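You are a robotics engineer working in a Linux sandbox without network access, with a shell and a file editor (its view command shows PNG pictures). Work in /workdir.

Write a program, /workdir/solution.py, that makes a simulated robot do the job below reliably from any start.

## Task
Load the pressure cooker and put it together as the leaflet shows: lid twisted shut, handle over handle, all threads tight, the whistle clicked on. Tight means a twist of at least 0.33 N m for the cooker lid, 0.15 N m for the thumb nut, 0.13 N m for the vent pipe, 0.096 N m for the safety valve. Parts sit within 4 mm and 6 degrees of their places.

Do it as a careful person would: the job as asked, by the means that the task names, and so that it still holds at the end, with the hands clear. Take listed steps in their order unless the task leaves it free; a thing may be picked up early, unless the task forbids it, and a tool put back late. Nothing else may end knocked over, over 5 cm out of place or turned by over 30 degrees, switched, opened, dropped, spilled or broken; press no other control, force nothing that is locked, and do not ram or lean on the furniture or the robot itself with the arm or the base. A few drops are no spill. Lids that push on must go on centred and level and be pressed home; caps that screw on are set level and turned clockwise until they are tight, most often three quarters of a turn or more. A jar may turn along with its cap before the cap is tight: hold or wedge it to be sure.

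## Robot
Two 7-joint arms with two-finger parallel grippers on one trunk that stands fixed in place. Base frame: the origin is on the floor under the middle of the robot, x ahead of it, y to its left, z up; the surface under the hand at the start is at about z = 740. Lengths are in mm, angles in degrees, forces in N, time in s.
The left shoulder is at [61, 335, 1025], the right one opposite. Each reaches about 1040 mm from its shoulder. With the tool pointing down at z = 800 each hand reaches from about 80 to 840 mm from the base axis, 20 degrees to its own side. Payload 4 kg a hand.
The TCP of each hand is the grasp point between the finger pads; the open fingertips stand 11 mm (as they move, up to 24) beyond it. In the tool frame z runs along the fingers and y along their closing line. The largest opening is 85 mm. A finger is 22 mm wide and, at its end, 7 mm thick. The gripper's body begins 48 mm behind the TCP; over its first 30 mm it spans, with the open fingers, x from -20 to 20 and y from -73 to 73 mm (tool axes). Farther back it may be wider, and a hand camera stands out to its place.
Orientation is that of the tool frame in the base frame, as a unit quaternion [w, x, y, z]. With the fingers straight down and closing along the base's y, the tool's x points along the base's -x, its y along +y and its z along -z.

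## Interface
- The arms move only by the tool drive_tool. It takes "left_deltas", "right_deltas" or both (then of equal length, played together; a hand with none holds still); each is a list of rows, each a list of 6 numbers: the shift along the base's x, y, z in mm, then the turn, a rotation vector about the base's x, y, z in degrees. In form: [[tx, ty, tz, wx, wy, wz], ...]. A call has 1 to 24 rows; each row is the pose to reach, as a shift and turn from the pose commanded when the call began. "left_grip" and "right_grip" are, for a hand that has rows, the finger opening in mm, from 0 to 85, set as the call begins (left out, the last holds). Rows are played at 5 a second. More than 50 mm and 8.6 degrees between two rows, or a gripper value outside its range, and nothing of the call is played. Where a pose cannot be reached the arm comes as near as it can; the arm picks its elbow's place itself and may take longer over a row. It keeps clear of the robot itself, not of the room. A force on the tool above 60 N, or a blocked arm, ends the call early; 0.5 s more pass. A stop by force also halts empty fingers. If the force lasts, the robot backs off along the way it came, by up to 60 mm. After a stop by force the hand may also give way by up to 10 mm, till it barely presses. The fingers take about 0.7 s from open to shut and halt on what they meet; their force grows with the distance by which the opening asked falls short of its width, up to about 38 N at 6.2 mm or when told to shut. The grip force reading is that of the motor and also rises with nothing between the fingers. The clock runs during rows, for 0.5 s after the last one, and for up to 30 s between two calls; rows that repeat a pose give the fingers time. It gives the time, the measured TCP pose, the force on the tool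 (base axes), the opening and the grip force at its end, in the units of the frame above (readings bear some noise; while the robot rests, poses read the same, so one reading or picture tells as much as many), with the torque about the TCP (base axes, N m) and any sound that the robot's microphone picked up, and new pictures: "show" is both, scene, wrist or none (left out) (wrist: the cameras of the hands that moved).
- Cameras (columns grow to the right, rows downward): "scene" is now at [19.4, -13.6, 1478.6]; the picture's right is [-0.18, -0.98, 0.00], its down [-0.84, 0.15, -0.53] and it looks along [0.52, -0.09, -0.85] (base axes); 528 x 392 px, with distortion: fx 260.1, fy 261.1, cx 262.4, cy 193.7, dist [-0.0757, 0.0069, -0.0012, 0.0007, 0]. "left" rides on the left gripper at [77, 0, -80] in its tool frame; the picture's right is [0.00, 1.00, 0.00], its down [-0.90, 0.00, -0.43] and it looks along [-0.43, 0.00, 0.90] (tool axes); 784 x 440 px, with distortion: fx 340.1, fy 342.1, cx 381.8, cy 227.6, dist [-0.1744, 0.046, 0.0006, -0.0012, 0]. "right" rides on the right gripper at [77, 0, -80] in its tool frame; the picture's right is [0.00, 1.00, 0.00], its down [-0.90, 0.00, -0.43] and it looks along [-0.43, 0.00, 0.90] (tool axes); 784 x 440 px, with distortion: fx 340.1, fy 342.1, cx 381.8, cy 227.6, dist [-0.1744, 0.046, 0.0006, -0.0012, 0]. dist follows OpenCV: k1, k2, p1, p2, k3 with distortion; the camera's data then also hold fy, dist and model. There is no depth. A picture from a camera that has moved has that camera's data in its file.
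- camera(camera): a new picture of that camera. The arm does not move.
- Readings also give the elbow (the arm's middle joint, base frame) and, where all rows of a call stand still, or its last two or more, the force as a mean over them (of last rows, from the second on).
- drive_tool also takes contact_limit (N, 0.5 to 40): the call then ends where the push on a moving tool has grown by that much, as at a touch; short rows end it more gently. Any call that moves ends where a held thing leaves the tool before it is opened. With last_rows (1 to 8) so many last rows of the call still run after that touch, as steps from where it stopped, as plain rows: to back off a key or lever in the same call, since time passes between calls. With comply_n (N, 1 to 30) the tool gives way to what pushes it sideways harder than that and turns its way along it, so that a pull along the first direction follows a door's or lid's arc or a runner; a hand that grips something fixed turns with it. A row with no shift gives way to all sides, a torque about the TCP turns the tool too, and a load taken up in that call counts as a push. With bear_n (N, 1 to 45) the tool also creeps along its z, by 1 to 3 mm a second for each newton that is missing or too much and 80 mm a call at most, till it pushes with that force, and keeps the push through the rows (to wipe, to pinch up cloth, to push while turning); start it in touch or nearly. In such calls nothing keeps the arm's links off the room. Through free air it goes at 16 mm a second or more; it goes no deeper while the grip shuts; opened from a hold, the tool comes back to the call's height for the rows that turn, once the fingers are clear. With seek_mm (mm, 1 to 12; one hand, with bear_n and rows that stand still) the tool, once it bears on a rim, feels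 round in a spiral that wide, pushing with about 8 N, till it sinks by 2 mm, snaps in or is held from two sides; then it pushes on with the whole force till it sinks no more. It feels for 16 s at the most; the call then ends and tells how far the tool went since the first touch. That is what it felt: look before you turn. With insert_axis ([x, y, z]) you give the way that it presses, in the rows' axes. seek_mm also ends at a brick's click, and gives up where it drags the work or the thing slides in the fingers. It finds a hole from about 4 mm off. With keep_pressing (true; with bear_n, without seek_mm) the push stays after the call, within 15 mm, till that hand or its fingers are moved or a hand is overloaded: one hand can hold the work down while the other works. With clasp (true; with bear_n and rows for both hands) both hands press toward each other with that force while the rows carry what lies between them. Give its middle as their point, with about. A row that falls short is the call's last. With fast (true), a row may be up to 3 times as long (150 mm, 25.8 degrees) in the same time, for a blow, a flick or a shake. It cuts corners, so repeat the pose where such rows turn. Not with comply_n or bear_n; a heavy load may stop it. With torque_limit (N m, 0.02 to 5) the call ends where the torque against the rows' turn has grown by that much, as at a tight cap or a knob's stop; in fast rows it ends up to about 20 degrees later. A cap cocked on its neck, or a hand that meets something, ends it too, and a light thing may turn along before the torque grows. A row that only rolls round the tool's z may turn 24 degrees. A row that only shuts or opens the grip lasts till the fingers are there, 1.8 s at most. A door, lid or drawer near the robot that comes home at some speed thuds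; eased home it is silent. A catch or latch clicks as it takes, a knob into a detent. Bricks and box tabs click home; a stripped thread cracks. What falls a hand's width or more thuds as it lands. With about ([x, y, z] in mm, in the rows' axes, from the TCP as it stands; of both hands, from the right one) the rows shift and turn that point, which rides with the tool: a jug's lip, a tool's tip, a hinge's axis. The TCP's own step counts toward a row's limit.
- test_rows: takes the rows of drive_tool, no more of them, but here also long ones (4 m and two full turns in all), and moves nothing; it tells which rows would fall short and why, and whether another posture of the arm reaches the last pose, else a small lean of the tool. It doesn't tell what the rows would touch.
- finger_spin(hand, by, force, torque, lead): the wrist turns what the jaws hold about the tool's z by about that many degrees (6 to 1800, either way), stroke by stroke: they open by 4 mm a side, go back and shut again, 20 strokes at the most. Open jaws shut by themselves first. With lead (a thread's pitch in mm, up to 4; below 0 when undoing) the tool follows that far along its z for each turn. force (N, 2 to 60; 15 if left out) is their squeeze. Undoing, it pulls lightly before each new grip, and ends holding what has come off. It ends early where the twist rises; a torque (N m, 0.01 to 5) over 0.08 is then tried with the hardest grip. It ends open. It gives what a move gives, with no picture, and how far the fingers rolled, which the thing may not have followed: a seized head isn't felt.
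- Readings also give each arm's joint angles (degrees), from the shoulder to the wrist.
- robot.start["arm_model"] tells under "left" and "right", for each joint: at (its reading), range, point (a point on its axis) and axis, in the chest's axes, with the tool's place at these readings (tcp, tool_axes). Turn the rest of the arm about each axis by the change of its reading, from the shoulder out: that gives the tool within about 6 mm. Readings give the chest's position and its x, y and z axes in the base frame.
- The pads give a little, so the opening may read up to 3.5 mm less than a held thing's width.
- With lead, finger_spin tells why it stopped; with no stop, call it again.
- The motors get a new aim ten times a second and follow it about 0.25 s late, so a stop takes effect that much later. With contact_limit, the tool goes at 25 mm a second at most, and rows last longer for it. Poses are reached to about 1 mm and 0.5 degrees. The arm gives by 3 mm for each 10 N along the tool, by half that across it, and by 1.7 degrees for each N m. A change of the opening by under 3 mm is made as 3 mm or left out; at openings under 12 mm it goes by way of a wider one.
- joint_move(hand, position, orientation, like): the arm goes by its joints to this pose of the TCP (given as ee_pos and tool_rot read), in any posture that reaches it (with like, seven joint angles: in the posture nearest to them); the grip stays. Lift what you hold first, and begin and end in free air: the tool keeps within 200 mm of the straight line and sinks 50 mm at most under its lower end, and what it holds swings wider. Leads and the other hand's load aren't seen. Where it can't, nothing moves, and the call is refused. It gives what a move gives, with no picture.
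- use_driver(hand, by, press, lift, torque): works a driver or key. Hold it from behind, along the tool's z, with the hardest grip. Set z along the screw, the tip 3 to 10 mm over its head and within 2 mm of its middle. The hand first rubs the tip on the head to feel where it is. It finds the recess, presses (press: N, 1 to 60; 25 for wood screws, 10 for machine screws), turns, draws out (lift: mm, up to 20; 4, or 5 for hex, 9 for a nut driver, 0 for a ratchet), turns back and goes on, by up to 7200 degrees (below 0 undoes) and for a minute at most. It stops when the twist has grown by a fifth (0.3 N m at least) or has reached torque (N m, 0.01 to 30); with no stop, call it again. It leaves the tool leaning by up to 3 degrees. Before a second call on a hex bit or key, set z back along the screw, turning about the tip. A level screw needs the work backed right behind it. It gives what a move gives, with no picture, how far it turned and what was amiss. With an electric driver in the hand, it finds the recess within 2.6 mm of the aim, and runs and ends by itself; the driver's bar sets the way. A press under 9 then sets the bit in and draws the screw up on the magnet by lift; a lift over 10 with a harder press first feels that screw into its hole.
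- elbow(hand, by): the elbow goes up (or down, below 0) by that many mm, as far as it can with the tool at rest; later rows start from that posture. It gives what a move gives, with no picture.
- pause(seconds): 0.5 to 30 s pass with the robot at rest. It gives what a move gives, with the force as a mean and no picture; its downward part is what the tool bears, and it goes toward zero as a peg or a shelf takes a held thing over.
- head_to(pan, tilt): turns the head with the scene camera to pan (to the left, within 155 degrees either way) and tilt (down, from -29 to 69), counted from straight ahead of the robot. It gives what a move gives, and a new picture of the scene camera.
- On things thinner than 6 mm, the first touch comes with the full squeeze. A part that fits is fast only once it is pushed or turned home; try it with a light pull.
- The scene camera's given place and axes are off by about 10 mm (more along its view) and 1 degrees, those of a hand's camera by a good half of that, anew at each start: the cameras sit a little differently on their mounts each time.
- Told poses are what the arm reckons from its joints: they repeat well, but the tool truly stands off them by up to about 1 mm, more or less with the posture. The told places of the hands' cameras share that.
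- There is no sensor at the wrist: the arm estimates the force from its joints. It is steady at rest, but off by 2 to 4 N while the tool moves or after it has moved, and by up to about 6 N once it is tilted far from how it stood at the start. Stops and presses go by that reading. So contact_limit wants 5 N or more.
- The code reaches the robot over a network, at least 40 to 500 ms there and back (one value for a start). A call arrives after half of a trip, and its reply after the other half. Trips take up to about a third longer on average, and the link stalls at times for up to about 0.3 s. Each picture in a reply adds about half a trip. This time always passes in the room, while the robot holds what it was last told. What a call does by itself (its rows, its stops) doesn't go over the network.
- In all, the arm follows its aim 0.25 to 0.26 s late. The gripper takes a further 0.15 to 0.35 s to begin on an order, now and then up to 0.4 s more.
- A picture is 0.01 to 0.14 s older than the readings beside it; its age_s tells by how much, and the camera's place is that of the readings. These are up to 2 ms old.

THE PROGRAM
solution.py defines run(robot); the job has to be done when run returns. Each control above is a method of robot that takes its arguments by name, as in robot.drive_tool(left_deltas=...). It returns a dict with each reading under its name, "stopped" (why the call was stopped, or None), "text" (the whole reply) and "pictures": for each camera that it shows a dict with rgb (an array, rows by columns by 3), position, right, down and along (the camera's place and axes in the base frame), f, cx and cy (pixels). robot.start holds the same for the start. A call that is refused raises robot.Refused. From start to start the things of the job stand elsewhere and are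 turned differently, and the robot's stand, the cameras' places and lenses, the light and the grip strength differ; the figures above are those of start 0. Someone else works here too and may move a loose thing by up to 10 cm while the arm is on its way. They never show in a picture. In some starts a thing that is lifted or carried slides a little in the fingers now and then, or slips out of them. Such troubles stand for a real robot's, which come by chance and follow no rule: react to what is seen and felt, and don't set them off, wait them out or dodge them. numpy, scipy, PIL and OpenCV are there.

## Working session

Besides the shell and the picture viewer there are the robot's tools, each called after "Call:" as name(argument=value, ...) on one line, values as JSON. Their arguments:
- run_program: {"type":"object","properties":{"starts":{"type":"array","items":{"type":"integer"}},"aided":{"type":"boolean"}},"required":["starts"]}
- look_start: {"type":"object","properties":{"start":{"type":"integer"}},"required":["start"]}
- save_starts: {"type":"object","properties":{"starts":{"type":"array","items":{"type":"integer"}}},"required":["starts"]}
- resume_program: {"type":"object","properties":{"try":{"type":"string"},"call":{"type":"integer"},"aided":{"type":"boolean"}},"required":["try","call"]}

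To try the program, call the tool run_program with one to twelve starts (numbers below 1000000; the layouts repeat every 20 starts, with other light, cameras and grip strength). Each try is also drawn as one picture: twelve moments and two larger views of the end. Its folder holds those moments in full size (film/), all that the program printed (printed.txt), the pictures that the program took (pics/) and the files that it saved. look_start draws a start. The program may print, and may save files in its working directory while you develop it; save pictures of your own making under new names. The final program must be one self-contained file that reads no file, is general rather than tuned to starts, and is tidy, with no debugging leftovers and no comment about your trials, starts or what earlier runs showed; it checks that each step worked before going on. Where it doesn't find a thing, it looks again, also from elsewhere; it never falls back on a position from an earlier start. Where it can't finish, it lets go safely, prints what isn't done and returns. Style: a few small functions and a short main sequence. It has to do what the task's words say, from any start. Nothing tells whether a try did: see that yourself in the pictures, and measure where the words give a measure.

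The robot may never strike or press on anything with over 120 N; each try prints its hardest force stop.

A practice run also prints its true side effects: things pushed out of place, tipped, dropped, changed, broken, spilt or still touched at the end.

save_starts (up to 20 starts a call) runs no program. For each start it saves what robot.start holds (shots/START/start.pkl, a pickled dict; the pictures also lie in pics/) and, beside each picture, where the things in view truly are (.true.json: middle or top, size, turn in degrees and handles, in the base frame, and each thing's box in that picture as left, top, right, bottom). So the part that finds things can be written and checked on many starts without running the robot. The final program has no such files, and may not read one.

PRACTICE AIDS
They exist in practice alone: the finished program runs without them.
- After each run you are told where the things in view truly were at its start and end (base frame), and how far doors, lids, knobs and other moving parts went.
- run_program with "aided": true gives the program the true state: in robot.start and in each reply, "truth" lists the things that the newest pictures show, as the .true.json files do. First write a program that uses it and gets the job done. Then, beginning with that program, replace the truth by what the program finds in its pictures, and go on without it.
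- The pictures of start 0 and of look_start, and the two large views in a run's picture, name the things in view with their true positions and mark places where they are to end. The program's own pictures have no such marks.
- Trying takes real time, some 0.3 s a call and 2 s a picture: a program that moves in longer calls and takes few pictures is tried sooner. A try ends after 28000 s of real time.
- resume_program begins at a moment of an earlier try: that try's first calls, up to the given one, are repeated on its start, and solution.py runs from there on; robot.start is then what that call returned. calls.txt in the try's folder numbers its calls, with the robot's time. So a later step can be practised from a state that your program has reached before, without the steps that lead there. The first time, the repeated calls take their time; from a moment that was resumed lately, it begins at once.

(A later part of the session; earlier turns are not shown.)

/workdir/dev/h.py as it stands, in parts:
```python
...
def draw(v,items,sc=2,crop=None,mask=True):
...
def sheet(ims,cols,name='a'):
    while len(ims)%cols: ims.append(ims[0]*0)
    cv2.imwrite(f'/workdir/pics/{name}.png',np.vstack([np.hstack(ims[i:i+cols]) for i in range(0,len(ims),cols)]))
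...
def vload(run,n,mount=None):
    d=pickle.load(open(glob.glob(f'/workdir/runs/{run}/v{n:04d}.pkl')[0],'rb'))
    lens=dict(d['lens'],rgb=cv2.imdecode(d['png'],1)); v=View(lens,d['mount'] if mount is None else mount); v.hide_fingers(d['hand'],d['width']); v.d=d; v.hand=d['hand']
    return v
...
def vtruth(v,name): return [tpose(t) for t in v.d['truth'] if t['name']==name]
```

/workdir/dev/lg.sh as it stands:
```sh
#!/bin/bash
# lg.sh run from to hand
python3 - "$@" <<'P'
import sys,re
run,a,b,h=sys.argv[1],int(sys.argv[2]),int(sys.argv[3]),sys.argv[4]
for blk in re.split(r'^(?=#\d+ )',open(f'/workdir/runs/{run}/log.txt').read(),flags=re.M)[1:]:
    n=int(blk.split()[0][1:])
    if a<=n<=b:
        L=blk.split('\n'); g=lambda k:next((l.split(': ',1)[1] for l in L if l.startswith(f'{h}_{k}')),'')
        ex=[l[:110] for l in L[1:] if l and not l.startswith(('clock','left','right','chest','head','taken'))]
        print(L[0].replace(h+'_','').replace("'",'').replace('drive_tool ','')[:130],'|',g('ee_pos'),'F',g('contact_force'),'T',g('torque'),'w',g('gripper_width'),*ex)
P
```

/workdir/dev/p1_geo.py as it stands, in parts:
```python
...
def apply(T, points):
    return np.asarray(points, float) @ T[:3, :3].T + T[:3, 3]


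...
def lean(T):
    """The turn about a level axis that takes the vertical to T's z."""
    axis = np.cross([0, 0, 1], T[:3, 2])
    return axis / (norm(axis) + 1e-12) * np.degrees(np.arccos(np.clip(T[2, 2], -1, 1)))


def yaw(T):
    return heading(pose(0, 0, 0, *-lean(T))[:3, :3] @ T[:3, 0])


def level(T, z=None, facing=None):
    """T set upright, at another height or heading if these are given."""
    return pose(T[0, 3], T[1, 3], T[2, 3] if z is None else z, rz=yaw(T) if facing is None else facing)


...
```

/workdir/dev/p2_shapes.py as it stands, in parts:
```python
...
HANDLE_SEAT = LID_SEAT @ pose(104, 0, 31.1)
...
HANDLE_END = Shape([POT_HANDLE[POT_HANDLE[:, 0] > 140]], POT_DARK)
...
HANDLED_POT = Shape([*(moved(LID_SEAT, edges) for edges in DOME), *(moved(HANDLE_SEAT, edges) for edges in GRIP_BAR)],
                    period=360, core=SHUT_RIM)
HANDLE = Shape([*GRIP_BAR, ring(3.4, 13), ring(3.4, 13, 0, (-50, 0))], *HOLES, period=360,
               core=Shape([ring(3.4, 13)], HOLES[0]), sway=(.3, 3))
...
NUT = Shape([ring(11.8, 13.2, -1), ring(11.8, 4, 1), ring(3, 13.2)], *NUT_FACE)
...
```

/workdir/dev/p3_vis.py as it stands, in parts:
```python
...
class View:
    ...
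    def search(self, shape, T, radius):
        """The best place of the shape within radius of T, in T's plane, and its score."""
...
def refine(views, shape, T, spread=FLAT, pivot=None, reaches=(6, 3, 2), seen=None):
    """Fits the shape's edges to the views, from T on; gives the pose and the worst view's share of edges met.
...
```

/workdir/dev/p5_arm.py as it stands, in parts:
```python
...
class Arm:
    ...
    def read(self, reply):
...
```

Call:
run_program(starts=[72,74,75,76,77,79,84,86,82,73,71,65], aided=true)

```text
start 72: the program ran to its end; ended at 864 s after 273 calls; force stops 0; side effects: none; picture: runs/034_start72/film.png
truly, at the start (base frame, mm): pressure cooker middle [663.0, 22.0, 805.0], turned -72.0 degrees; ring trivet middle [539.0, -205.0, 752.0], turned -89.0 degrees; dal pan middle [699.0, -229.0, 765.0], turned -89.0 degrees; rice pan middle [548.0, -363.0, 765.0], turned -89.0 degrees; pan cover middle [551.0, 266.0, 757.0], turned -92.0 degrees; gasket middle [699.0, -229.0, 755.0], turned -89.0 degrees; lid handle middle [726.0, 220.0, 758.0], turned -83.0 degrees; fibre washer middle [525.0, 470.0, 753.0], turned -92.0 degrees; fibre washer middle [524.0, 418.0, 753.0], turned -92.0 degrees; cooker lid middle [708.0, 375.0, 770.0], turned 178.0 degrees; thumb nut middle [578.0, 465.0, 750.0], turned -92.0 degrees; thumb nut middle [577.0, 413.0, 750.0], turned -92.0 degrees; vent pipe middle [754.0, -386.0, 760.0], turned -89.0 degrees; safety valve middle [587.0, 351.0, 752.0], turned 22.0 degrees; whistle weight middle [679.0, -388.0, 761.0], turned -89.0 degrees; cooker pans tray middle [637.0, -283.0, 746.0], turned -89.0 degrees
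truly, at the end (base frame, mm): pressure cooker middle [618.0, 44.0, 805.0], turned -77.0 degrees; lid handle middle [677.0, 58.0, 894.0], turned -78.0 degrees; fibre washer middle [525.0, 470.0, 753.0], turned -92.0 degrees; fibre washer middle [524.0, 418.0, 753.0], turned -92.0 degrees; cooker lid middle [582.0, 36.0, 883.0], turned -77.0 degrees; thumb nut middle [618.0, 45.0, 912.0], turned 122.0 degrees; thumb nut middle [577.0, 413.0, 750.0], turned -92.0 degrees; vent pipe middle [754.0, -386.0, 760.0], turned -89.0 degrees; safety valve middle [587.0, 351.0, 752.0], turned 22.0 degrees; whistle weight middle [679.0, -387.0, 761.0], turned -89.0 degrees; cooker lid tray middle [647.0, 345.0, 746.0], turned -92.0 degrees; cooker pans tray middle [637.0, -283.0, 746.0], turned -89.0 degrees
the fingers met something at the trivet
Stopped, as the thumb nut is stuck on its thread. Not done: washer, washer, thumb nut, thumb nut, safety valve, whistle, vent pipe

start 74: the program ran to its end; ended at 1158 s after 374 calls; force stops 0; side effects: none; picture: runs/034_start74/film.png
truly, at the start (base frame, mm): pressure cooker middle [667.0, 90.0, 805.0], turned -101.0 degrees; ring trivet middle [539.0, -119.0, 752.0], turned -91.0 degrees; dal pan middle [698.0, -149.0, 765.0], turned -91.0 degrees; rice pan middle [542.0, -277.0, 765.0], turned -91.0 degrees; pan cover middle [544.0, 322.0, 757.0], turned -91.0 degrees; gasket middle [698.0, -149.0, 755.0], turned -91.0 degrees; lid handle middle [696.0, 281.0, 758.0], turned -91.0 degrees; fibre washer middle [516.0, 526.0, 753.0], turned -91.0 degrees; fibre washer middle [515.0, 474.0, 753.0], turned -91.0 degrees; cooker lid middle [699.0, 433.0, 770.0], turned 179.0 degrees; thumb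 nut middle [569.0, 522.0, 750.0], turned -91.0 degrees; thumb nut middle [568.0, 470.0, 750.0], turned -91.0 degrees; vent pipe middle [747.0, -308.0, 760.0], turned -91.0 degrees; safety valve middle [526.0, 403.0, 752.0], turned 74.0 degrees; whistle weight middle [672.0, -306.0, 761.0], turned -91.0 degrees; cooker pans tray middle [633.0, -201.0, 746.0], turned -91.0 degrees
truly, at the end (base frame, mm): pressure cooker middle [617.0, 91.0, 805.0], turned -108.0 degrees; lid handle middle [676.0, 73.0, 894.0], turned -107.0 degrees; fibre washer middle [516.0, 526.0, 753.0], turned -91.0 degrees; fibre washer middle [515.0, 474.0, 753.0], turned -91.0 degrees; cooker lid middle [583.0, 102.0, 883.0], turned -107.0 degrees; thumb nut middle [665.0, 76.0, 912.0], turned -59.0 degrees; thumb nut middle [617.0, 91.0, 907.0], turned 133.0 degrees; vent pipe middle [747.0, -308.0, 760.0], turned -91.0 degrees; safety valve middle [526.0, 403.0, 752.0], turned 74.0 degrees; whistle weight middle [672.0, -306.0, 761.0], turned -91.0 degrees; cooker lid tray middle [638.0, 402.0, 746.0], turned -91.0 degrees
the thumb nut does not go onto its stud
Stopped, as the thumb nut is stuck on its thread. Not done: washer, washer, thumb nut, safety valve, whistle, vent pipe

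start 75: the program ran to its end; ended at 980 s after 272 calls; force stops 0; side effects: none; picture: runs/034_start75/film.png
truly, at the start (base frame, mm): pressure cooker middle [593.0, 34.0, 805.0], turned -80.0 degrees; ring trivet middle [437.0, -222.0, 752.0], turned -85.0 degrees; dal pan middle [599.0, -234.0, 765.0], turned -85.0 degrees; rice pan middle [458.0, -379.0, 765.0], turned -85.0 degrees; pan cover middle [437.0, 245.0, 757.0], turned -92.0 degrees; gasket middle [599.0, -234.0, 755.0], turned -85.0 degrees; lid handle middle [589.0, 201.0, 758.0], turned -92.0 degrees; fibre washer middle [412.0, 449.0, 753.0], turned -92.0 degrees; fibre washer middle [411.0, 397.0, 753.0], turned -92.0 degrees; cooker lid middle [594.0, 353.0, 770.0], turned 178.0 degrees; thumb nut middle [465.0, 444.0, 750.0], turned -92.0 degrees; thumb nut middle [464.0, 392.0, 750.0], turned -92.0 degrees; vent pipe middle [665.0, -387.0, 760.0], turned -85.0 degrees; safety valve middle [464.0, 341.0, 752.0], turned 36.0 degrees; whistle weight middle [590.0, -394.0, 761.0], turned -85.0 degrees; cooker pans tray middle [540.0, -293.0, 746.0], turned -85.0 degrees
truly, at the end (base frame, mm): pressure cooker middle [596.0, 32.0, 805.0], turned -85.0 degrees; lid handle middle [659.0, 38.0, 894.0], turned -85.0 degrees; fibre washer middle [412.0, 449.0, 753.0], turned -92.0 degrees; fibre washer middle [411.0, 397.0, 753.0], turned -92.0 degrees; cooker lid middle [561.0, 30.0, 883.0], turned -85.0 degrees; thumb nut middle [646.0, 37.0, 912.0], turned -67.0 degrees; thumb nut middle [597.0, 33.0, 907.0], turned 169.0 degrees; vent pipe middle [665.0, -387.0, 760.0], turned -85.0 degrees; safety valve middle [464.0, 341.0, 752.0], turned 36.0 degrees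; whistle weight middle [590.0, -394.0, 761.0], turned -85.0 degrees; cooker lid tray middle [533.0, 323.0, 746.0], turned -92.0 degrees; cooker pans tray middle [540.0, -293.0, 746.0], turned -85.0 degrees
Stopped, as the thumb nut is stuck on its thread. Not done: washer, washer, thumb nut, safety valve, whistle, vent pipe

start 76: the program ran to its end; ended at 594 s after 339 calls; force stops 0; side effects: none; picture: runs/034_start76/film.png
truly, at the start (base frame, mm): pressure cooker middle [556.0, 4.0, 805.0], turned -104.0 degrees; ring trivet middle [452.0, -214.0, 752.0], turned -90.0 degrees; dal pan middle [612.0, -241.0, 765.0], turned -90.0 degrees; rice pan middle [458.0, -372.0, 765.0], turned -90.0 degrees; pan cover middle [467.0, 245.0, 757.0], turned -84.0 degrees; gasket middle [612.0, -241.0, 755.0], turned -90.0 degrees; lid handle middle [703.0, 222.0, 758.0], turned 105.0 degrees; fibre washer middle [413.0, 443.0, 753.0], turned -84.0 degrees; fibre washer middle [419.0, 391.0, 753.0], turned -84.0 degrees; cooker lid middle [607.0, 375.0, 770.0], turned -174.0 degrees; thumb nut middle [466.0, 446.0, 750.0], turned -84.0 degrees; thumb nut middle [472.0, 394.0, 750.0], turned -84.0 degrees; vent pipe middle [663.0, -399.0, 760.0], turned -90.0 degrees; safety valve middle [440.0, 339.0, 752.0], turned -84.0 degrees; whistle weight middle [588.0, -399.0, 761.0], turned -90.0 degrees; cooker lid tray middle [551.0, 337.0, 746.0], turned -84.0 degrees
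truly, at the end (base frame, mm): pressure cooker middle [559.0, 0.0, 805.0], turned -110.0 degrees; lid handle middle [618.0, -18.0, 894.0], turned -109.0 degrees; fibre washer middle [413.0, 443.0, 753.0], turned -84.0 degrees; fibre washer middle [419.0, 391.0, 753.0], turned -84.0 degrees; cooker lid middle [525.0, 13.0, 883.0], turned -109.0 degrees; thumb nut middle [466.0, 446.0, 750.0], turned -84.0 degrees; thumb nut middle [472.0, 394.0, 750.0], turned -84.0 degrees; vent pipe middle [663.0, -399.0, 760.0], turned -90.0 degrees; safety valve middle [440.0, 339.0, 752.0], turned -84.0 degrees; whistle weight middle [588.0, -399.0, 761.0], turned -90.0 degrees; cooker lid tray middle [551.0, 337.0, 746.0], turned -84.0 degrees; cooker pans tray middle [548.0, -294.0, 746.0], turned -90.0 degrees
the handle does not sit right
the handle is not to be seen
the handle is not to be seen
the handle is not to be seen
the handle is not to be seen
the handle is not to be seen
the handle is not to be seen
the handle is not to be seen
Stopped, as the handle could not be put in place. Not done: washer, washer, thumb nut, thumb nut, safety valve, handle, whistle, vent pipe

start 77: the program ran to its end; ended at 1032 s after 275 calls; force stops 0; side effects: none; picture: runs/034_start77/film.png
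truly, at the start (base frame, mm): pressure cooker middle [510.0, -5.0, 805.0], turned -97.0 degrees; ring trivet middle [386.0, -216.0, 752.0], turned -91.0 degrees; dal pan middle [546.0, -245.0, 765.0], turned -91.0 degrees; rice pan middle [390.0, -374.0, 765.0], turned -91.0 degrees; pan cover middle [398.0, 222.0, 757.0], turned -88.0 degrees; gasket middle [546.0, -245.0, 755.0], turned -91.0 degrees; lid handle middle [553.0, 190.0, 758.0], turned -88.0 degrees; fibre washer middle [358.0, 423.0, 753.0], turned -88.0 degrees; fibre washer middle [360.0, 371.0, 753.0], turned -88.0 degrees; cooker lid middle [546.0, 342.0, 770.0], turned -178.0 degrees; thumb nut middle [411.0, 422.0, 750.0], turned -88.0 degrees; thumb nut middle [413.0, 370.0, 750.0], turned -88.0 degrees; vent pipe middle [595.0, -404.0, 760.0], turned -91.0 degrees; safety valve middle [406.0, 329.0, 752.0], turned 41.0 degrees; whistle weight middle [520.0, -403.0, 761.0], turned -91.0 degrees; cooker pans tray middle [481.0, -297.0, 746.0], turned -91.0 degrees
truly, at the end (base frame, mm): pressure cooker middle [512.0, -8.0, 805.0], turned -103.0 degrees; lid handle middle [573.0, -18.0, 894.0], turned -102.0 degrees; fibre washer middle [358.0, 423.0, 753.0], turned -88.0 degrees; fibre washer middle [360.0, 371.0, 753.0], turned -88.0 degrees; cooker lid middle [477.0, 1.0, 884.0], turned -101.0 degrees; thumb nut middle [562.0, -16.0, 912.0], turned -63.0 degrees; thumb nut middle [513.0, -6.0, 907.0], turned 132.0 degrees; vent pipe middle [595.0, -404.0, 760.0], turned -91.0 degrees; safety valve middle [406.0, 329.0, 752.0], turned 41.0 degrees; whistle weight middle [520.0, -403.0, 761.0], turned -91.0 degrees; cooker lid tray middle [488.0, 307.0, 746.0], turned -88.0 degrees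; cooker pans tray middle [481.0, -297.0, 746.0], turned -91.0 degrees
Stopped, as the thumb nut is stuck on its thread. Not done: washer, washer, thumb nut, safety valve, whistle, vent pipe

start 79: the program ran to its end; ended at 991 s after 273 calls; force stops 0; side effects: none; picture: runs/034_start79/film.png
truly, at the start (base frame, mm): pressure cooker middle [485.0, -16.0, 805.0], turned -76.0 degrees; ring trivet middle [350.0, -265.0, 752.0], turned -82.0 degrees; dal pan middle [513.0, -268.0, 765.0], turned -82.0 degrees; rice pan middle [379.0, -420.0, 765.0], turned -82.0 degrees; pan cover middle [332.0, 239.0, 757.0], turned -90.0 degrees; gasket middle [513.0, -268.0, 755.0], turned -82.0 degrees; lid handle middle [545.0, 188.0, 758.0], turned 102.0 degrees; fibre washer middle [300.0, 442.0, 753.0], turned -90.0 degrees; fibre washer middle [300.0, 390.0, 753.0], turned -90.0 degrees; cooker lid middle [485.0, 353.0, 770.0], turned 180.0 degrees; thumb nut middle [353.0, 439.0, 750.0], turned -90.0 degrees; thumb nut middle [353.0, 387.0, 750.0], turned -90.0 degrees; vent pipe middle [586.0, -417.0, 760.0], turned -82.0 degrees; safety valve middle [316.0, 326.0, 752.0], turned -90.0 degrees; whistle weight middle [512.0, -428.0, 761.0], turned -82.0 degrees; cooker pans tray middle [457.0, -330.0, 746.0], turned -82.0 degrees
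truly, at the end (base frame, mm): pressure cooker middle [488.0, -19.0, 805.0], turned -82.0 degrees; lid handle middle [550.0, -8.0, 894.0], turned -81.0 degrees; fibre washer middle [300.0, 442.0, 753.0], turned -90.0 degrees; fibre washer middle [300.0, 390.0, 753.0], turned -90.0 degrees; cooker lid middle [453.0, -24.0, 883.0], turned -81.0 degrees; thumb nut middle [538.0, -10.0, 912.0], turned -11.0 degrees; thumb nut middle [488.0, -18.0, 907.0], turned 172.0 degrees; vent pipe middle [586.0, -417.0, 760.0], turned -82.0 degrees; safety valve middle [316.0, 326.0, 752.0], turned -90.0 degrees; whistle weight middle [512.0, -428.0, 761.0], turned -82.0 degrees; cooker lid tray middle [425.0, 321.0, 746.0], turned -90.0 degrees; cooker pans tray middle [457.0, -330.0, 746.0], turned -82.0 degrees
Stopped, as the thumb nut is stuck on its thread. Not done: washer, washer, thumb nut, safety valve, whistle, vent pipe

start 84: the program ran to its end; ended at 457 s after 220 calls; force stops 0; side effects: none; picture: runs/034_start84/film.png
truly, at the start (base frame, mm): pressure cooker middle [499.0, 81.0, 805.0], turned -102.0 degrees; ring trivet middle [386.0, -177.0, 752.0], turned -91.0 degrees; dal pan middle [546.0, -207.0, 765.0], turned -91.0 degrees; rice pan middle [390.0, -336.0, 765.0], turned -91.0 degrees; pan cover middle [393.0, 290.0, 757.0], turned -90.0 degrees; gasket middle [546.0, -207.0, 755.0], turned -91.0 degrees; lid handle middle [546.0, 252.0, 758.0], turned -90.0 degrees; fibre washer middle [361.0, 493.0, 753.0], turned -90.0 degrees; fibre washer middle [361.0, 441.0, 753.0], turned -90.0 degrees; cooker lid middle [546.0, 405.0, 770.0], turned 180.0 degrees; thumb nut middle [414.0, 490.0, 750.0], turned -90.0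 degrees; thumb nut middle [414.0, 438.0, 750.0], turned -90.0 degrees; vent pipe middle [594.0, -366.0, 760.0], turned -91.0 degrees; safety valve middle [341.0, 379.0, 752.0], turned 144.0 degrees; whistle weight middle [519.0, -364.0, 761.0], turned -91.0 degrees; cooker pans tray middle [481.0, -259.0, 746.0], turned -91.0 degrees
truly, at the end (base frame, mm): pressure cooker middle [502.0, 80.0, 805.0], turned -107.0 degrees; lid handle middle [546.0, 252.0, 758.0], turned -90.0 degrees; fibre washer middle [361.0, 493.0, 753.0], turned -90.0 degrees; fibre washer middle [361.0, 441.0, 753.0], turned -90.0 degrees; cooker lid middle [466.0, 86.0, 883.0], turned -121.0 degrees; thumb nut middle [414.0, 490.0, 750.0], turned -90.0 degrees; thumb nut middle [414.0, 438.0, 750.0], turned -90.0 degrees; vent pipe middle [594.0, -366.0, 760.0], turned -91.0 degrees; safety valve middle [341.0, 379.0, 752.0], turned 144.0 degrees; whistle weight middle [519.0, -364.0, 761.0], turned -91.0 degrees; cooker lid tray middle [486.0, 372.0, 746.0], turned -90.0 degrees; cooker pans tray middle [481.0, -259.0, 746.0], turned -91.0 degrees
Stopped, as the lid is not shut tight. Not done: washer, washer, thumb nut, thumb nut, safety valve, handle, whistle, vent pipe

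start 86: the program ran to its end; ended at 748 s after 248 calls; force stops 0; side effects: none; picture: runs/034_start86/film.png
truly, at the start (base frame, mm): pressure cooker middle [506.0, 74.0, 805.0], turned -97.0 degrees; ring trivet middle [402.0, -130.0, 752.0], turned -91.0 degrees; dal pan middle [561.0, -160.0, 765.0], turned -91.0 degrees; rice pan middle [405.0, -288.0, 765.0], turned -91.0 degrees; pan cover middle [396.0, 353.0, 757.0], turned -96.0 degrees; gasket middle [561.0, -160.0, 755.0], turned -91.0 degrees; lid handle middle [545.0, 301.0, 758.0], turned -96.0 degrees; fibre washer middle [384.0, 558.0, 753.0], turned -96.0 degrees; fibre washer middle [379.0, 507.0, 753.0], turned -96.0 degrees; cooker lid middle [559.0, 452.0, 770.0], turned 174.0 degrees; thumb nut middle [436.0, 550.0, 750.0], turned -96.0 degrees; thumb nut middle [431.0, 498.0, 750.0], turned -96.0 degrees; vent pipe middle [609.0, -319.0, 760.0], turned -91.0 degrees; safety valve middle [425.0, 436.0, 752.0], turned 25.0 degrees; whistle weight middle [534.0, -318.0, 761.0], turned -91.0 degrees; cooker pans tray middle [496.0, -212.0, 746.0], turned -91.0 degrees
truly, at the end (base frame, mm): pressure cooker middle [509.0, 70.0, 805.0], turned -104.0 degrees; lid handle middle [570.0, 57.0, 894.0], turned -103.0 degrees; fibre washer middle [384.0, 558.0, 753.0], turned -96.0 degrees; fibre washer middle [379.0, 507.0, 753.0], turned -96.0 degrees; cooker lid middle [474.0, 79.0, 883.0], turned -102.0 degrees; thumb nut middle [436.0, 550.0, 750.0], turned -96.0 degrees; thumb nut middle [510.0, 72.0, 912.0], turned -171.0 degrees; vent pipe middle [609.0, -319.0, 760.0], turned -91.0 degrees; safety valve middle [425.0, 436.0, 752.0], turned 25.0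 degrees; whistle weight middle [534.0, -318.0, 761.0], turned -91.0 degrees; cooker lid tray middle [497.0, 426.0, 746.0], turned -96.0 degrees; cooker pans tray middle [496.0, -212.0, 746.0], turned -91.0 degrees
Stopped, as the thumb nut is stuck on its thread. Not done: washer, washer, thumb nut, thumb nut, safety valve, whistle, vent pipe

start 82: the program ran to its end; ended at 1279 s after 404 calls; force stops 0; side effects: none; picture: runs/034_start82/film.png
truly, at the start (base frame, mm): pressure cooker middle [484.0, 18.0, 805.0], turned -75.0 degrees; ring trivet middle [348.0, -214.0, 752.0], turned -94.0 degrees; dal pan middle [506.0, -252.0, 765.0], turned -94.0 degrees; rice pan middle [343.0, -372.0, 765.0], turned -94.0 degrees; pan cover middle [367.0, 251.0, 757.0], turned -85.0 degrees; gasket middle [506.0, -252.0, 755.0], turned -94.0 degrees; lid handle middle [603.0, 207.0, 758.0], turned 88.0 degrees; fibre washer middle [317.0, 450.0, 753.0], turned -85.0 degrees; fibre washer middle [321.0, 398.0, 753.0], turned -85.0 degrees; cooker lid middle [509.0, 378.0, 770.0], turned -175.0 degrees; thumb nut middle [370.0, 452.0, 750.0], turned -85.0 degrees; thumb nut middle [374.0, 400.0, 750.0], turned -85.0 degrees; vent pipe middle [546.0, -413.0, 760.0], turned -94.0 degrees; safety valve middle [312.0, 356.0, 752.0], turned 21.0 degrees; whistle weight middle [471.0, -408.0, 761.0], turned -94.0 degrees; cooker pans tray middle [438.0, -300.0, 746.0], turned -94.0 degrees
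truly, at the end (base frame, mm): pressure cooker middle [488.0, 14.0, 805.0], turned -82.0 degrees; lid handle middle [549.0, 24.0, 894.0], turned -82.0 degrees; fibre washer middle [435.0, 7.0, 897.0], turned 105.0 degrees; fibre washer middle [396.0, 37.0, 887.0], turned 165.0 degrees; cooker lid middle [453.0, 10.0, 883.0], turned -81.0 degrees; thumb nut middle [538.0, 23.0, 907.0], turned 116.0 degrees; thumb nut middle [488.0, 15.0, 907.0], turned -176.0 degrees; vent pipe middle [435.0, 7.0, 915.0], turned 9.0 degrees; safety valve middle [396.0, 37.0, 898.0], turned -43.0 degrees; whistle weight middle [435.0, 7.0, 931.0], turned 31.0 degrees; cooker lid tray middle [452.0, 341.0, 746.0], turned -85.0 degrees; cooker pans tray middle [438.0, -300.0, 746.0], turned -94.0 degrees

start 73: the program ran to its end; ended at 1289 s after 399 calls; force stops 0; side effects: none; picture: runs/034_start73/film.png
truly, at the start (base frame, mm): pressure cooker middle [523.0, 11.0, 805.0], turned -100.0 degrees; ring trivet middle [437.0, -203.0, 752.0], turned -86.0 degrees; dal pan middle [598.0, -220.0, 765.0], turned -86.0 degrees; rice pan middle [453.0, -361.0, 765.0], turned -86.0 degrees; pan cover middle [440.0, 298.0, 757.0], turned -88.0 degrees; gasket middle [598.0, -220.0, 755.0], turned -86.0 degrees; lid handle middle [594.0, 265.0, 758.0], turned -88.0 degrees; fibre washer middle [402.0, 500.0, 753.0], turned -88.0 degrees; fibre washer middle [404.0, 448.0, 753.0], turned -88.0 degrees; cooker lid middle [590.0, 417.0, 770.0], turned -178.0 degrees; thumb nut middle [455.0, 499.0, 750.0], turned -88.0 degrees; thumb nut middle [457.0, 447.0, 750.0], turned -88.0 degrees; vent pipe middle [660.0, -374.0, 760.0], turned -86.0 degrees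; safety valve middle [431.0, 387.0, 752.0], turned -71.0 degrees; whistle weight middle [585.0, -379.0, 761.0], turned -86.0 degrees; cooker lid tray middle [530.0, 383.0, 746.0], turned -88.0 degrees
truly, at the end (base frame, mm): pressure cooker middle [525.0, 7.0, 805.0], turned -107.0 degrees; lid handle middle [586.0, -11.0, 894.0], turned -106.0 degrees; fibre washer middle [451.0, 66.0, 887.0], turned 95.0 degrees; fibre washer middle [474.0, 22.0, 897.0], turned 149.0 degrees; cooker lid middle [491.0, 17.0, 883.0], turned -106.0 degrees; thumb nut middle [574.0, -6.0, 907.0], turned 103.0 degrees; thumb nut middle [526.0, 7.0, 907.0], turned 155.0 degrees; safety valve middle [451.0, 66.0, 898.0], turned 172.0 degrees; whistle weight middle [474.0, 22.0, 931.0], turned -12.0 degrees; cooker lid tray middle [530.0, 383.0, 746.0], turned -88.0 degrees; cooker pans tray middle [538.0, -277.0, 746.0], turned -86.0 degrees

start 71: the program ran to its end; ended at 1124 s after 407 calls; force stops 0; side effects: pc washer1 on the floor; picture: runs/034_start71/film.png
truly, at the start (base frame, mm): pressure cooker middle [588.0, -120.0, 805.0], turned -93.0 degrees; ring trivet middle [448.0, -358.0, 752.0], turned -87.0 degrees; dal pan middle [609.0, -378.0, 765.0], turned -87.0 degrees; rice pan middle [461.0, -516.0, 765.0], turned -87.0 degrees; pan cover middle [453.0, 165.0, 757.0], turned -88.0 degrees; gasket middle [609.0, -378.0, 755.0], turned -87.0 degrees; lid handle middle [671.0, 105.0, 758.0], turned -92.0 degrees; fibre washer middle [415.0, 367.0, 753.0], turned -88.0 degrees; fibre washer middle [417.0, 315.0, 753.0], turned -88.0 degrees; cooker lid middle [603.0, 284.0, 770.0], turned -178.0 degrees; thumb nut middle [468.0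, 366.0, 750.0], turned -88.0 degrees; thumb nut middle [470.0, 314.0, 750.0], turned -88.0 degrees; vent pipe middle [667.0, -534.0, 760.0], turned -87.0 degrees; safety valve middle [466.0, 255.0, 752.0], turned 135.0 degrees; whistle weight middle [592.0, -537.0, 761.0], turned -87.0 degrees; cooker pans tray middle [548.0, -434.0, 746.0], turned -87.0 degrees
truly, at the end (base frame, mm): pressure cooker middle [535.0, -50.0, 805.0], turned -96.0 degrees; lid handle middle [596.0, -53.0, 894.0], turned -94.0 degrees; fibre washer middle [415.0, 367.0, 753.0], turned -88.0 degrees; cooker lid middle [499.0, -46.0, 883.0], turned -94.0 degrees; thumb nut middle [585.0, -52.0, 907.0], turned 115.0 degrees; thumb nut middle [535.0, -49.0, 907.0], turned -176.0 degrees; vent pipe middle [667.0, -534.0, 760.0], turned -87.0 degrees; safety valve middle [466.0, 255.0, 752.0], turned 135.0 degrees; whistle weight middle [592.0, -537.0, 761.0], turned -87.0 degrees; cooker pans tray middle [548.0, -434.0, 746.0], turned -87.0 degrees; cooker lid tray middle [544.0, 250.0, 746.0], turned -88.0 degrees
the pot was not gripped
the washer slipped from the fingers
the washer is not to be seen
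the washer is not to be seen
the washer is not to be seen
the washer is not to be seen
the washer is not to be seen
the washer is not to be seen
the washer is not to be seen
Stopped, as the washer could not be put in place. Not done: washer, washer, safety valve, whistle, vent pipe

start 65: the program ran to its end; ended at 1381 s after 486 calls; force stops 0; side effects: none; picture: runs/034_start65/film.png
truly, at the start (base frame, mm): pressure cooker middle [484.0, 4.0, 805.0], turned -90.0 degrees; ring trivet middle [337.0, -226.0, 752.0], turned -91.0 degrees; dal pan middle [497.0, -255.0, 765.0], turned -91.0 degrees; rice pan middle [341.0, -384.0, 765.0], turned -91.0 degrees; pan cover middle [350.0, 220.0, 757.0], turned -93.0 degrees; gasket middle [497.0, -255.0, 755.0], turned -91.0 degrees; lid handle middle [501.0, 175.0, 758.0], turned -93.0 degrees; fibre washer middle [328.0, 425.0, 753.0], turned -93.0 degrees; fibre washer middle [325.0, 373.0, 753.0], turned -93.0 degrees; cooker lid middle [508.0, 327.0, 770.0], turned 177.0 degrees; thumb nut middle [381.0, 419.0, 750.0], turned -93.0 degrees; thumb nut middle [378.0, 367.0, 750.0], turned -93.0 degrees; vent pipe middle [545.0, -414.0, 760.0], turned -91.0 degrees; safety valve middle [302.0, 328.0, 752.0], turned 176.0 degrees; whistle weight middle [470.0, -413.0, 761.0], turned -91.0 degrees; cooker pans tray middle [432.0, -307.0, 746.0], turned -91.0 degrees
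truly, at the end (base frame, mm): pressure cooker middle [487.0, 1.0, 805.0], turned -96.0 degrees; lid handle middle [548.0, -2.0, 894.0], turned -94.0 degrees; fibre washer middle [434.0, 6.0, 897.0], turned 82.0 degrees; fibre washer middle [402.0, 44.0, 888.0], turned 153.0 degrees; cooker lid middle [451.0, 5.0, 884.0], turned -94.0 degrees; thumb nut middle [537.0, -1.0, 907.0], turned 100.0 degrees; thumb nut middle [487.0, 2.0, 907.0], turned 174.0 degrees; safety valve middle [402.0, 44.0, 898.0], turned -176.0 degrees; whistle weight middle [434.0, 6.0, 931.0], turned 18.0 degrees; cooker pans tray middle [432.0, -307.0, 746.0], turned -91.0 degrees; cooker lid tray middle [442.0, 297.0, 746.0], turned -92.0 degrees
the lid slipped from the fingers
the safety valve slipped from the fingers
the safety valve slipped from the fingers
```

```bash
cd /workdir/runs; for s in 72 74 75 77 79 86 82 73 65; do echo "--- $s"; grep -h '^== \(thumb\|safety\|vent\)\|  slip\|  spin\|screwed' 034_start$s/dev.txt | awk '/^==/{printf "\n%s:",$2} /slip/{for(i=1;i<=NF;i++) if($i=="gap") printf " g%s",$(i+1)} /spin/{printf " s%d/%d%s",$2,$5,($0~/torque/?"!":"")} /screwed/{printf " [%s %s]",$2,$4}' | cut -c1-330; echo; done
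```

```text
--- 72
 g-0.2
thumb: g7.6 s1800/661 s1800/720 s1800/720 s1800/120! s12/12 s12/12 s12/1! [True 4.2] s-1800/-820 s-1800/-720

--- 74
 g-0.1
thumb: g9.0 g9.2 g12.2 g9.1 g9.2 g9.4 g9.2 g9.3 g12.1 g9.0 g12.0 g11.4 g9.1 g12.2 g7.1 s1800/810 s1800/720 s1800/605! s12/12 s12/12 s12/1! [True 2.0]
thumb: g7.3 s1800/800 s1800/720 s1800/605! s12/12 s12/1! [True 3.8] s-1800/-930 s-1800/-720

--- 75
 g0.4
thumb: g7.0 s1800/830 s1800/730 s1800/553! s12/1! [True 3.0]
thumb: g7.0 s1800/830 s1800/900 s1800/407! s12/12 s12/1! [True 3.4] s-1800/-900 s-1800/-710

--- 77
 g-0.6
thumb: g6.7 s1800/840 s1800/720 s1800/604! s12/12 s12/1! [True 2.9]
thumb: g6.9 s1800/830 s1800/720 s1800/579! s12/12 s12/1! [True 4.6] s-1800/-910 s-1800/-720

--- 79
 g-0.5
thumb: g7.0 s1800/870 s1800/720 s1800/552! s12/1! [True 2.7]
thumb: g6.6 s1800/860 s1800/720 s1800/553! s12/1! [True 4.1] s-1800/-940 s-1800/-720

--- 86
 g-0.1
thumb: g7.5 s1800/850 s1800/720 s1800/578! s12/12 s12/1! [True 3.1] s-1800/-780 s-1800/-720

--- 82
 g0.8
thumb: g6.8 s1800/870 s1800/720 s1800/514 s1800/2! s12/12 s12/2! [True 0.1]
thumb: g7.5 s1800/860 s1800/720 s1800/553! s12/1! [True 2.8] g12.5 g2.7 g1.1
safety: g4.9 s1800/890 s1800/153! s12/1! [True 2.2]
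vent: g3.6 s1800/980 s1800/72! s12/1! [True 0.0] g1.4

--- 73
 g-0.4
thumb: g7.1 s1800/830 s1800/720 s1800/553! s12/1! [True 1.9]
thumb: g7.1 s1800/820 s1800/720 s1800/604! s12/12 s12/1! [True -1.0] g0.6 g1.6
safety: g4.9 s1800/860 s1800/193! s12/1! [True 1.6]
vent: g4.2 s1800/950 s1800/119! s12/1! [True 1.7] g1.9

--- 65
 g-0.0
thumb: g7.8 s1800/860 s1800/720 s1800/553! s12/1! [True 0.5]
thumb: g7.7 s1800/840 s1800/720 s1800/587! s12/12 s12/1! [True 1.9] g1.8 g0.7
safety: g4.7 s1800/880 s1800/143! s12/1! [True 1.2]
vent: g4.0 s1800/970 s1800/71! s12/1! [True 1.1] g15.5 g16.4 g2.0
```

```bash
cd /workdir/runs; echo 76; sed -n '/^== handle/,$p' 034_start76/dev.txt | head -24 | cut -c1-170; echo 84;  sed -n '/^== lid/,$p' 034_start84/dev.txt | cut -c1-200; echo 71; sed -n '/^== washer/,$p' 034_start71/dev.txt | head -12 | cut -c1-170; echo 74; sed -n '/^== thumb/,$p' 034_start74/dev.txt | grep -v '^  lower' | head -30 | cut -c1-150
```

```text
76
== handle #191 t307
  measure [193, 195] [714.7 225.1 752.0] y-165.3 t0.0 err [ 0.1  0.  -0. ] -0.3 met 0.89 0.97
  picked #200 w 28.0 held [-12.0 0.0 -25.6] y-0.0 t0.0 yaw -166 j7 -17
  #204 held [-12.1 -0.1 -25.6] y0.2 t0.1 | [612.7 41.2 957.8] y-19.1 t0.3 err [-0.9  0.3 -0.2] -0.1
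  track [204] [507.3 19.6 856.7] y-19.1 t0.0 err [-0.6  0.7 -0.3] -0.1 met 0.92
  #206 held [-12.6 0.1 -25.2] y0.2 t0.5 | [604.9 -14.0 917.4] y-19.1 t0.6 err [-0.7  0.1  0.4] -0.1
  lower #210 True [606.0 -14.0 888.3] y-19.1 t0.4 [0.1 0.2 2.2]
  slip [ 0. -0.] gap 0.5 [0.1 0.2 2.2] [0.2 0.7 0.5]
  track [215] [507.8 19.5 856.7] y-18.7 t0.0 err [-0.2  0.6 -0.3] 0.3 met 0.88
  track [217] [507.6 19.3 856.7] y-18.7 t0.0 err [-0.4  0.4 -0.3] 0.3 met 0.87
  track [219] [507.6 19.3 856.7] y-18.8 t0.0 err [-0.4  0.4 -0.3] 0.2 met 0.87
  !inspect #219: the handle does not sit right
  locate 224 [507.6 19.6 856.7] y-18.7 t0.0 err [-0.4  0.7 -0.3] 0.3 met 0.86
  spot 226 handle 340 None
  spot 228 handle 340 None
  spot 230 handle 340 None
  spot 232 handle 340 None
  spot 234 handle 340 None
  !locate #234: the handle is not to be seen
  !locate #234: the handle is not to be seen
  !pick #234: the handle is not to be seen
  locate 240 [508.6 19.6 856.7] y-18.9 t0.0 err [ 0.7  0.7 -0.3] 0.1 met 0.86
  spot 242 handle 340 None
  spot 244 handle 340 None
84
== lid #161 t314
  locate 164 [447.1 93.7 740.0] y-12.3 t0.0 err [0.5 1.5 0. ] -0.3 met 0.74
  measure [166, 168] [546.9 422.8 744.0] y-90.0 t0.0 err [ 0.9 -0.2  0. ] -0.0 met 0.93 0.93
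  picked #172 w 28.8 held [0.0 -0.0 -52.2] y135.0 t0.0 yaw 134 j7 66
  #176 held [-0.1 -0.0 -54.4] y134.8 t1.5 | [447.0 94.2 880.4] y33.3 t1.9 err [-0.1  0.2  5.4] -0.7 tt2
  handle check [ 2.  -0.9  0. ] 0.9705882352941176
  lower #180 True [446.2 93.6 860.4] y33.3 t0.6 [-0.9 -0.3 -3.4]
  locate 184 [446.6 93.2 856.8] y33.5 t0.0 err [ 0.5  0.2 -1.2] -0.5 met 0.94
  torque 0.3821814413783514
  locate 192 [446.5 93.2 856.7] y-17.5 t0.0 err [ 0.6  0.6 -0.3] 0.5 met 0.94
shut -11.995192773337548 -12.065826266641569 -17.532145001766693 [('pressure cooker', -102.0), ('cooker lid', -108.0), ('cooker pans tray', -91.0)]
  torque 0.537887272514711
  locate 200 [446.7 93.3 856.7] y-22.3 t0.0 err [ 0.4  0.5 -0.3] -0.3 met 0.94
shut -12.065826266641569 -12.157862263346399 -22.335447645847136 [('pressure cooker', -102.0), ('cooker lid', -112.0), ('cooker pans tray', -91.0)]
  torque 0.7082111520356329
  locate 208 [447.2 93.9 856.7] y-26.7 t0.0 err [ 0.3 -0.3 -0.3] 0.3 met 0.95
shut -12.157862263346399 -20.18446397120145 -26.66153329879919 [('pressure cooker', -103.0), ('cooker lid', -117.0), ('cooker pans tray', -91.0)]
  torque 0.9708621552959149
  locate 216 [451.3 95.8 856.7] y-31.1 t0.0 err [ 0.7  0.5 -0.3] -0.1 met 0.95
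shut -20.18446397120145 -24.63307046910489 -31.126974678388507 [('pressure cooker', -107.0), ('cooker lid', -121.0), ('cooker pans tray', -91.0)]
clock 456.5
71
== washer #282 t898
  measure [284, 286] [416.8 314.8 752.0] y-0.0 t0.0 err [-0.2 -0.2 -0. ] met 1.00 0.94
  picked #291 w 24.8 held [-0.0 -0.0 -23.8] y-180.0 t0.0 yaw -180 j7 -5
  #293 drive_tool: heard: thud | stopped in row 15 (left hand): the held thing left the tool; 
  #294 drive_tool: heard: thud
  locate 297 [480.8 -45.3 856.7] y-4.5 t0.0 err [-0.3 -0.5 -0.3] -0.5 met 0.89
  spot 299 washer 15 None
  spot 299 washer 140 None
  spot 301 washer 340 None
  spot 303 washer 340 None
  spot 305 washer 340 None
  spot 307 washer 340 None
74
== thumb nut #225 t371
  measure [227, 229] [568.1 469.1 744.0] y-0.0 t0.0 err [ 0.1 -0.9 -0. ] met 0.95 1.00
  picked #234 w 23.0 held [-0.0 0.0 -27.1] y165.0 t0.0 yaw -165 j7 5
  #237 held [-1.6 0.0 -27.1] y165.0 t0.0 | [617.3 89.0 938.4] y-121.1 t0.2 err [-0.7 -3.   2.4]
  track [237] [565.8 106.2 856.7] y-16.3 t0.0 err [-0.  -1.  -0.3] 0.7 met 0.87
  #239 held [-1.1 -0.1 -27.1] y165.2 t0.0 | [617.9 91.4 912.3] y-120.9 t0.1 err [-0.1 -1.6  1.3] tt1
  track [237, 239] [565.8 106.5 856.7] y-16.3 t0.0 err [-0.  -0.8 -0.3] 0.7 met 0.87 0.90
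  slip [ 0. -0.] gap 9.0 [ 1.  -2.4  0.2] [-0.3 -0.3  9. ]
  slip [0.9 0. ] gap 9.2 [ 0.  -0.6 -0.7] [ 0.5 -0.   9.2]
  slip [-0.9  0. ] gap 12.2 [-1.  -1.  -1.5] [-1.5  0.  12.2]
  slip [0.5 0.8] gap 9.1 [-0.9  0.6 -0.3] [0.7 0.4 9.1]
  slip [-0.5 -0.8] gap 9.2 [ 0.6  1.2 -1.9] [-0.3 -0.4  9.2]
  slip [-0.4  0.8] gap 9.4 [-1.9 -0.2  0.5] [-0.8  0.4  9.4]
  slip [ 0.5 -0.8] gap 9.2 [-0.2  0.4  0.7] [-0.3 -0.   9.2]
  slip [0. 0.] gap 9.3 [-0.3 -0.5  0.1] [-0.5  0.3  9.3]
  slip [1.5 0.8] gap 12.1 [-1.6 -0.5 -0.8] [ 1.9  1.4 12.1]
  slip [-1.5 -0.9] gap 9.0 [ 0.3 -0.2  0.1] [-1.4 -0.2  9. ]
  slip [0.  1.7] gap 12.0 [-0.3 -1.7  0.6] [ 0.2  1.9 12. ]
  slip [-0.  -1.7] gap 11.4 [ 0.4 -0.6 -0.2] [-0.7 -1.7 11.4]
  slip [-1.5  0.8] gap 9.1 [1.  0.1 0. ] [-1.7  0.2  9.1]
  slip [ 1.5 -0.9] gap 12.2 [-0.6  1.3 -1.8] [ 1.9 -0.5 12.2]
  locate 315 [565.3 105.9 856.7] y-16.8 t0.0 err [-0.5 -1.3 -0.3] 0.2 met 0.91
  lies 317 thumb nut up [566.3 467.8 744.0] y-0.0 t0.0 (0, [566.0, 468.0, 750.0])
  measure [317, 319] [566.2 467.9 744.0] y-0.0 t0.0 err [ 0.2 -0.1 -0. ] met 0.95 1.00
  picked #324 w 23.0 held [-0.0 0.0 -26.6] y165.0 t0.0 yaw -165 j7 5
  #327 held [-0.6 -0.0 -26.6] y165.0 t0.0 | [616.2 90.0 938.9] y-121.7 t0.3 err [-0.8 -1.  -0.1]
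  track [327] [565.2 106.4 856.7] y-16.9 t0.0 err [-0.6 -0.8 -0.3] 0.1 met 0.85
  #329 held [-0.8 -0.3 -26.6] y165.2 t0.0 | [616.6 91.4 912.3] y-121.4 t0.4 err [-0.4 -0.6  0.3]
  track [327, 329] [565.4 106.3 856.7] y-16.9 t0.0 err [-0.4 -1.  -0.3] 0.1 met 0.83 0.90
  slip [ 0. -0.] gap 7.1 [-1.4 -0.1 -0.2] [-0.4 -0.4  7.1]
```

```bash
cd /workdir/dev; cat > /tmp/s6.py <<'E'
exec(open('/workdir/dev/h.py').read())
ims=[]
def potpose(v):
    return level(vtruth(v,'cooker lid')[0],740)
for n in (215,217):
    v=vload('034_start76',n); P=refine([v],HANDLED_POT,potpose(v))[0]; T,sc=v.search(HANDLE,P@HANDLE_SEAT,6)
    T2,met=refine([v],HANDLE,T,(5,5,5,*HANDLE.sway,5)); print(n,sc,met,(inv(P@HANDLE_SEAT)@T2)[:3,3],yaw(inv(P)@T2),lean(T2), HANDLE.size)
    ims.append(draw(v,[(HANDLE,T2)],sc=1,crop=(T[:3,3],(450,300))))
for n in (237,239):
    v=vload('034_start74',n); T=v.hand@v.d['held']; ims.append(draw(v,[(NUT,T)],sc=3,crop=(T[:3,3],(450,300))))
for n in (192,208):
    v=vload('034_start84',n); P=vtruth(v,'pressure cooker')[0]; ims.append(draw(v,[(HANDLE_END,P)],sc=1,crop=(apply(P,[100,0,100]),(450,300))))
sheet(ims,2)
E
python3 /tmp/s6.py; ./lg.sh 034_start71 287 294 left;  ./lg.sh 034_start74 232 241 left; ./lg.sh 034_start84 177 181 left;
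```

```text
215 0.22514621025467568 0.21774193548387097 [ 0.8 -3.1  0. ] 12.286463419081471 [ 0.   0.3 -0. ] 89.11745288193141
217 0.2661164324443082 0.25806451612903225 [ 0.6 -3.7  0.3] -17.819065229063572 [-0.3 -0.4  0. ] 89.11745288193141
#287 {deltas: ([-0.2, 0.1, -33.5, 0.0, 0.0, -0.0], 3)} | [416.4, 314.9, 782.3] F [-1.4, 0.2, 0.1] T [-0.09, -0.28, 0.11] w 38.4
#288 {deltas: ([0.4, -0.1, 0.1, 0.0, 0.0, 0.0], 1)} | [417.6, 315.0, 782.4] F [-1.8, 1.4, 0.5] T [-0.26, -0.28, -0.01] w 38.4
#289 {deltas: ([-0.8, -0.2, -0.0, 0.0, 0.0, 0.0], 1)} | [416.4, 314.2, 782.3] F [-0.4, 1.6, -0.2] T [-0.23, -0.07, 0.03] w 38.4
#290 {contact_limit: 6, deltas: ([0.4, 0.6, -8.3, 0.0, 0.0, 0.0], 3)} | [416.7, 314.9, 774.4] F [-0.3, 0.9, 0.4] T [-0.33, -0.01, 0.07] w 38.4
#291 {deltas: ([0.0, 0.0, 0.0, 0.0, 0.0, 0.0], 1), grip: 0.0} | [417.5, 315.2, 775.8] F [-2.1, 1.7, 2.7] T [-0.2, -0.28, -0.02] w 24.8
#292 {deltas: ([0.0, 0.0, 40.0, 0.0, 0.0, 0.0], 2)} | [417.4, 314.7, 814.6] F [-2.2, -2.1, -1.7] T [0.3, -0.37, -0.17] w 24.8
#293 {deltas: ([63.7, -360.1, 147.8, 0.0, 0.0, -94.9], 21)} | [457.5, 86.5, 990.2] F [0.0, 0.5, -1.2] T [-0.14, 0.04, -0.01] w 0.0 heard: thud stopped in row 15 (left hand): the held thing left the tool; the commanded pose is now the measured one
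#294 {deltas: ([0.0, 0.0, 40.0, -0.0, -0.0, 0.0], 2)} | [457.6, 86.5, 1030.4] F [-1.5, -0.5, -1.8] T [-0.01, -0.29, -0.07] w 0.0 heard: thud
#232 {deltas: ([-0.0, -0.6, -0.0, 0.0, 0.0, 0.0], 1)} | [568.2, 468.5, 784.4] F [-0.2, -1.1, 0.5] T [0.32, -0.02, 0.08] w 38.2
#233 {contact_limit: 6, deltas: ([-0.1, 0.6, -14.1, 0.0, 0.0, 0.0], 4)} | [568.3, 469.7, 770.8] F [1.1, -1.5, 0.7] T [0.28, 0.15, 0.15] w 38.2
#234 {deltas: ([0.0, 0.0, 0.0, 0.0, 0.0, 0.0], 1), grip: 0.0} | [568.4, 469.6, 771.1] F [0.9, -2.2, 0.7] T [0.3, 0.12, 0.16] w 23.0
#235 {deltas: ([0.0, 0.0, 40.0, 0.0, 0.0, 0.0], 2)} | [568.3, 469.7, 811.1] F [0.0, -1.4, -2.4] T [0.31, -0.06, -0.06] w 23.0
#236 {deltas: ([49.5, -378.3, 154.9, 0.0, 0.0, -121.3], 24)} | [617.7, 90.6, 965.5] F [0.4, -0.3, 0.4] T [0.12, 0.0, -0.04] w 23.0
#237 camera {camera: left} |  F  T  w 
#238 {deltas: ([0.6, 1.4, -26.0, 0.0, -0.0, -0.0], 3)} | [618.1, 92.6, 939.4] F [-0.1, -1.5, -0.9] T [0.29, 0.0, 0.07] w 23.0
#239 camera {camera: left} |  F  T  w 
#240 {deltas: ([-0.2, -0.2, -1.0, 0.0, -0.0, -0.0], 3)} | [618.2, 92.4, 938.6] F [0.7, -0.2, -0.5] T [0.05, 0.11, 0.06] w 23.0
#241 {deltas: ([-0.4, -0.0, 0.3, -0.0, 0.0, 0.0], 1)} | [618.2, 92.4, 938.7] F [0.7, -0.1, -0.6] T [0.04, 0.12, 0.06] w 23.0
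#177 {deltas: ([-0.3, -1.5, -5.8, 1.5, -0.3, 0.2], 3)} | [447.1, 92.9, 928.8] F [0.1, 0.6, -3.7] T [-0.09, 0.07, 0.16] w 28.8
#178 {deltas: ([-0.3, -0.7, 0.1, -0.0, 0.0, 0.0], 1)} | [446.7, 91.8, 929.0] F [0.4, 1.1, -3.7] T [-0.18, 0.12, 0.11] w 28.8
#179 {deltas: ([0.1, 0.4, -0.1, -0.0, 0.0, 0.0], 1)} | [446.8, 91.9, 929.0] F [0.4, 1.1, -3.7] T [-0.19, 0.13, 0.12] w 28.8
#180 {contact_limit: 6, deltas: ([0.0, 0.0, -22.0, -0.0, 0.0, 0.0], 9)} | [446.4, 92.4, 914.8] F [-0.9, -0.3, -3.4] T [-0.09, 0.17, 0.07] w 28.8 stopped in row 8 (left hand): the force on the tool changed by as much as was asked; the commanded pose now li
#181 {deltas: ([0.0, 0.0, 0.0, -0.0, -0.0, -0.0], 1), grip: 44.0} | [446.9, 92.5, 914.1] F [0.6, 0.6, -0.9] T [-0.06, 0.14, 0.05] w 44.3
```

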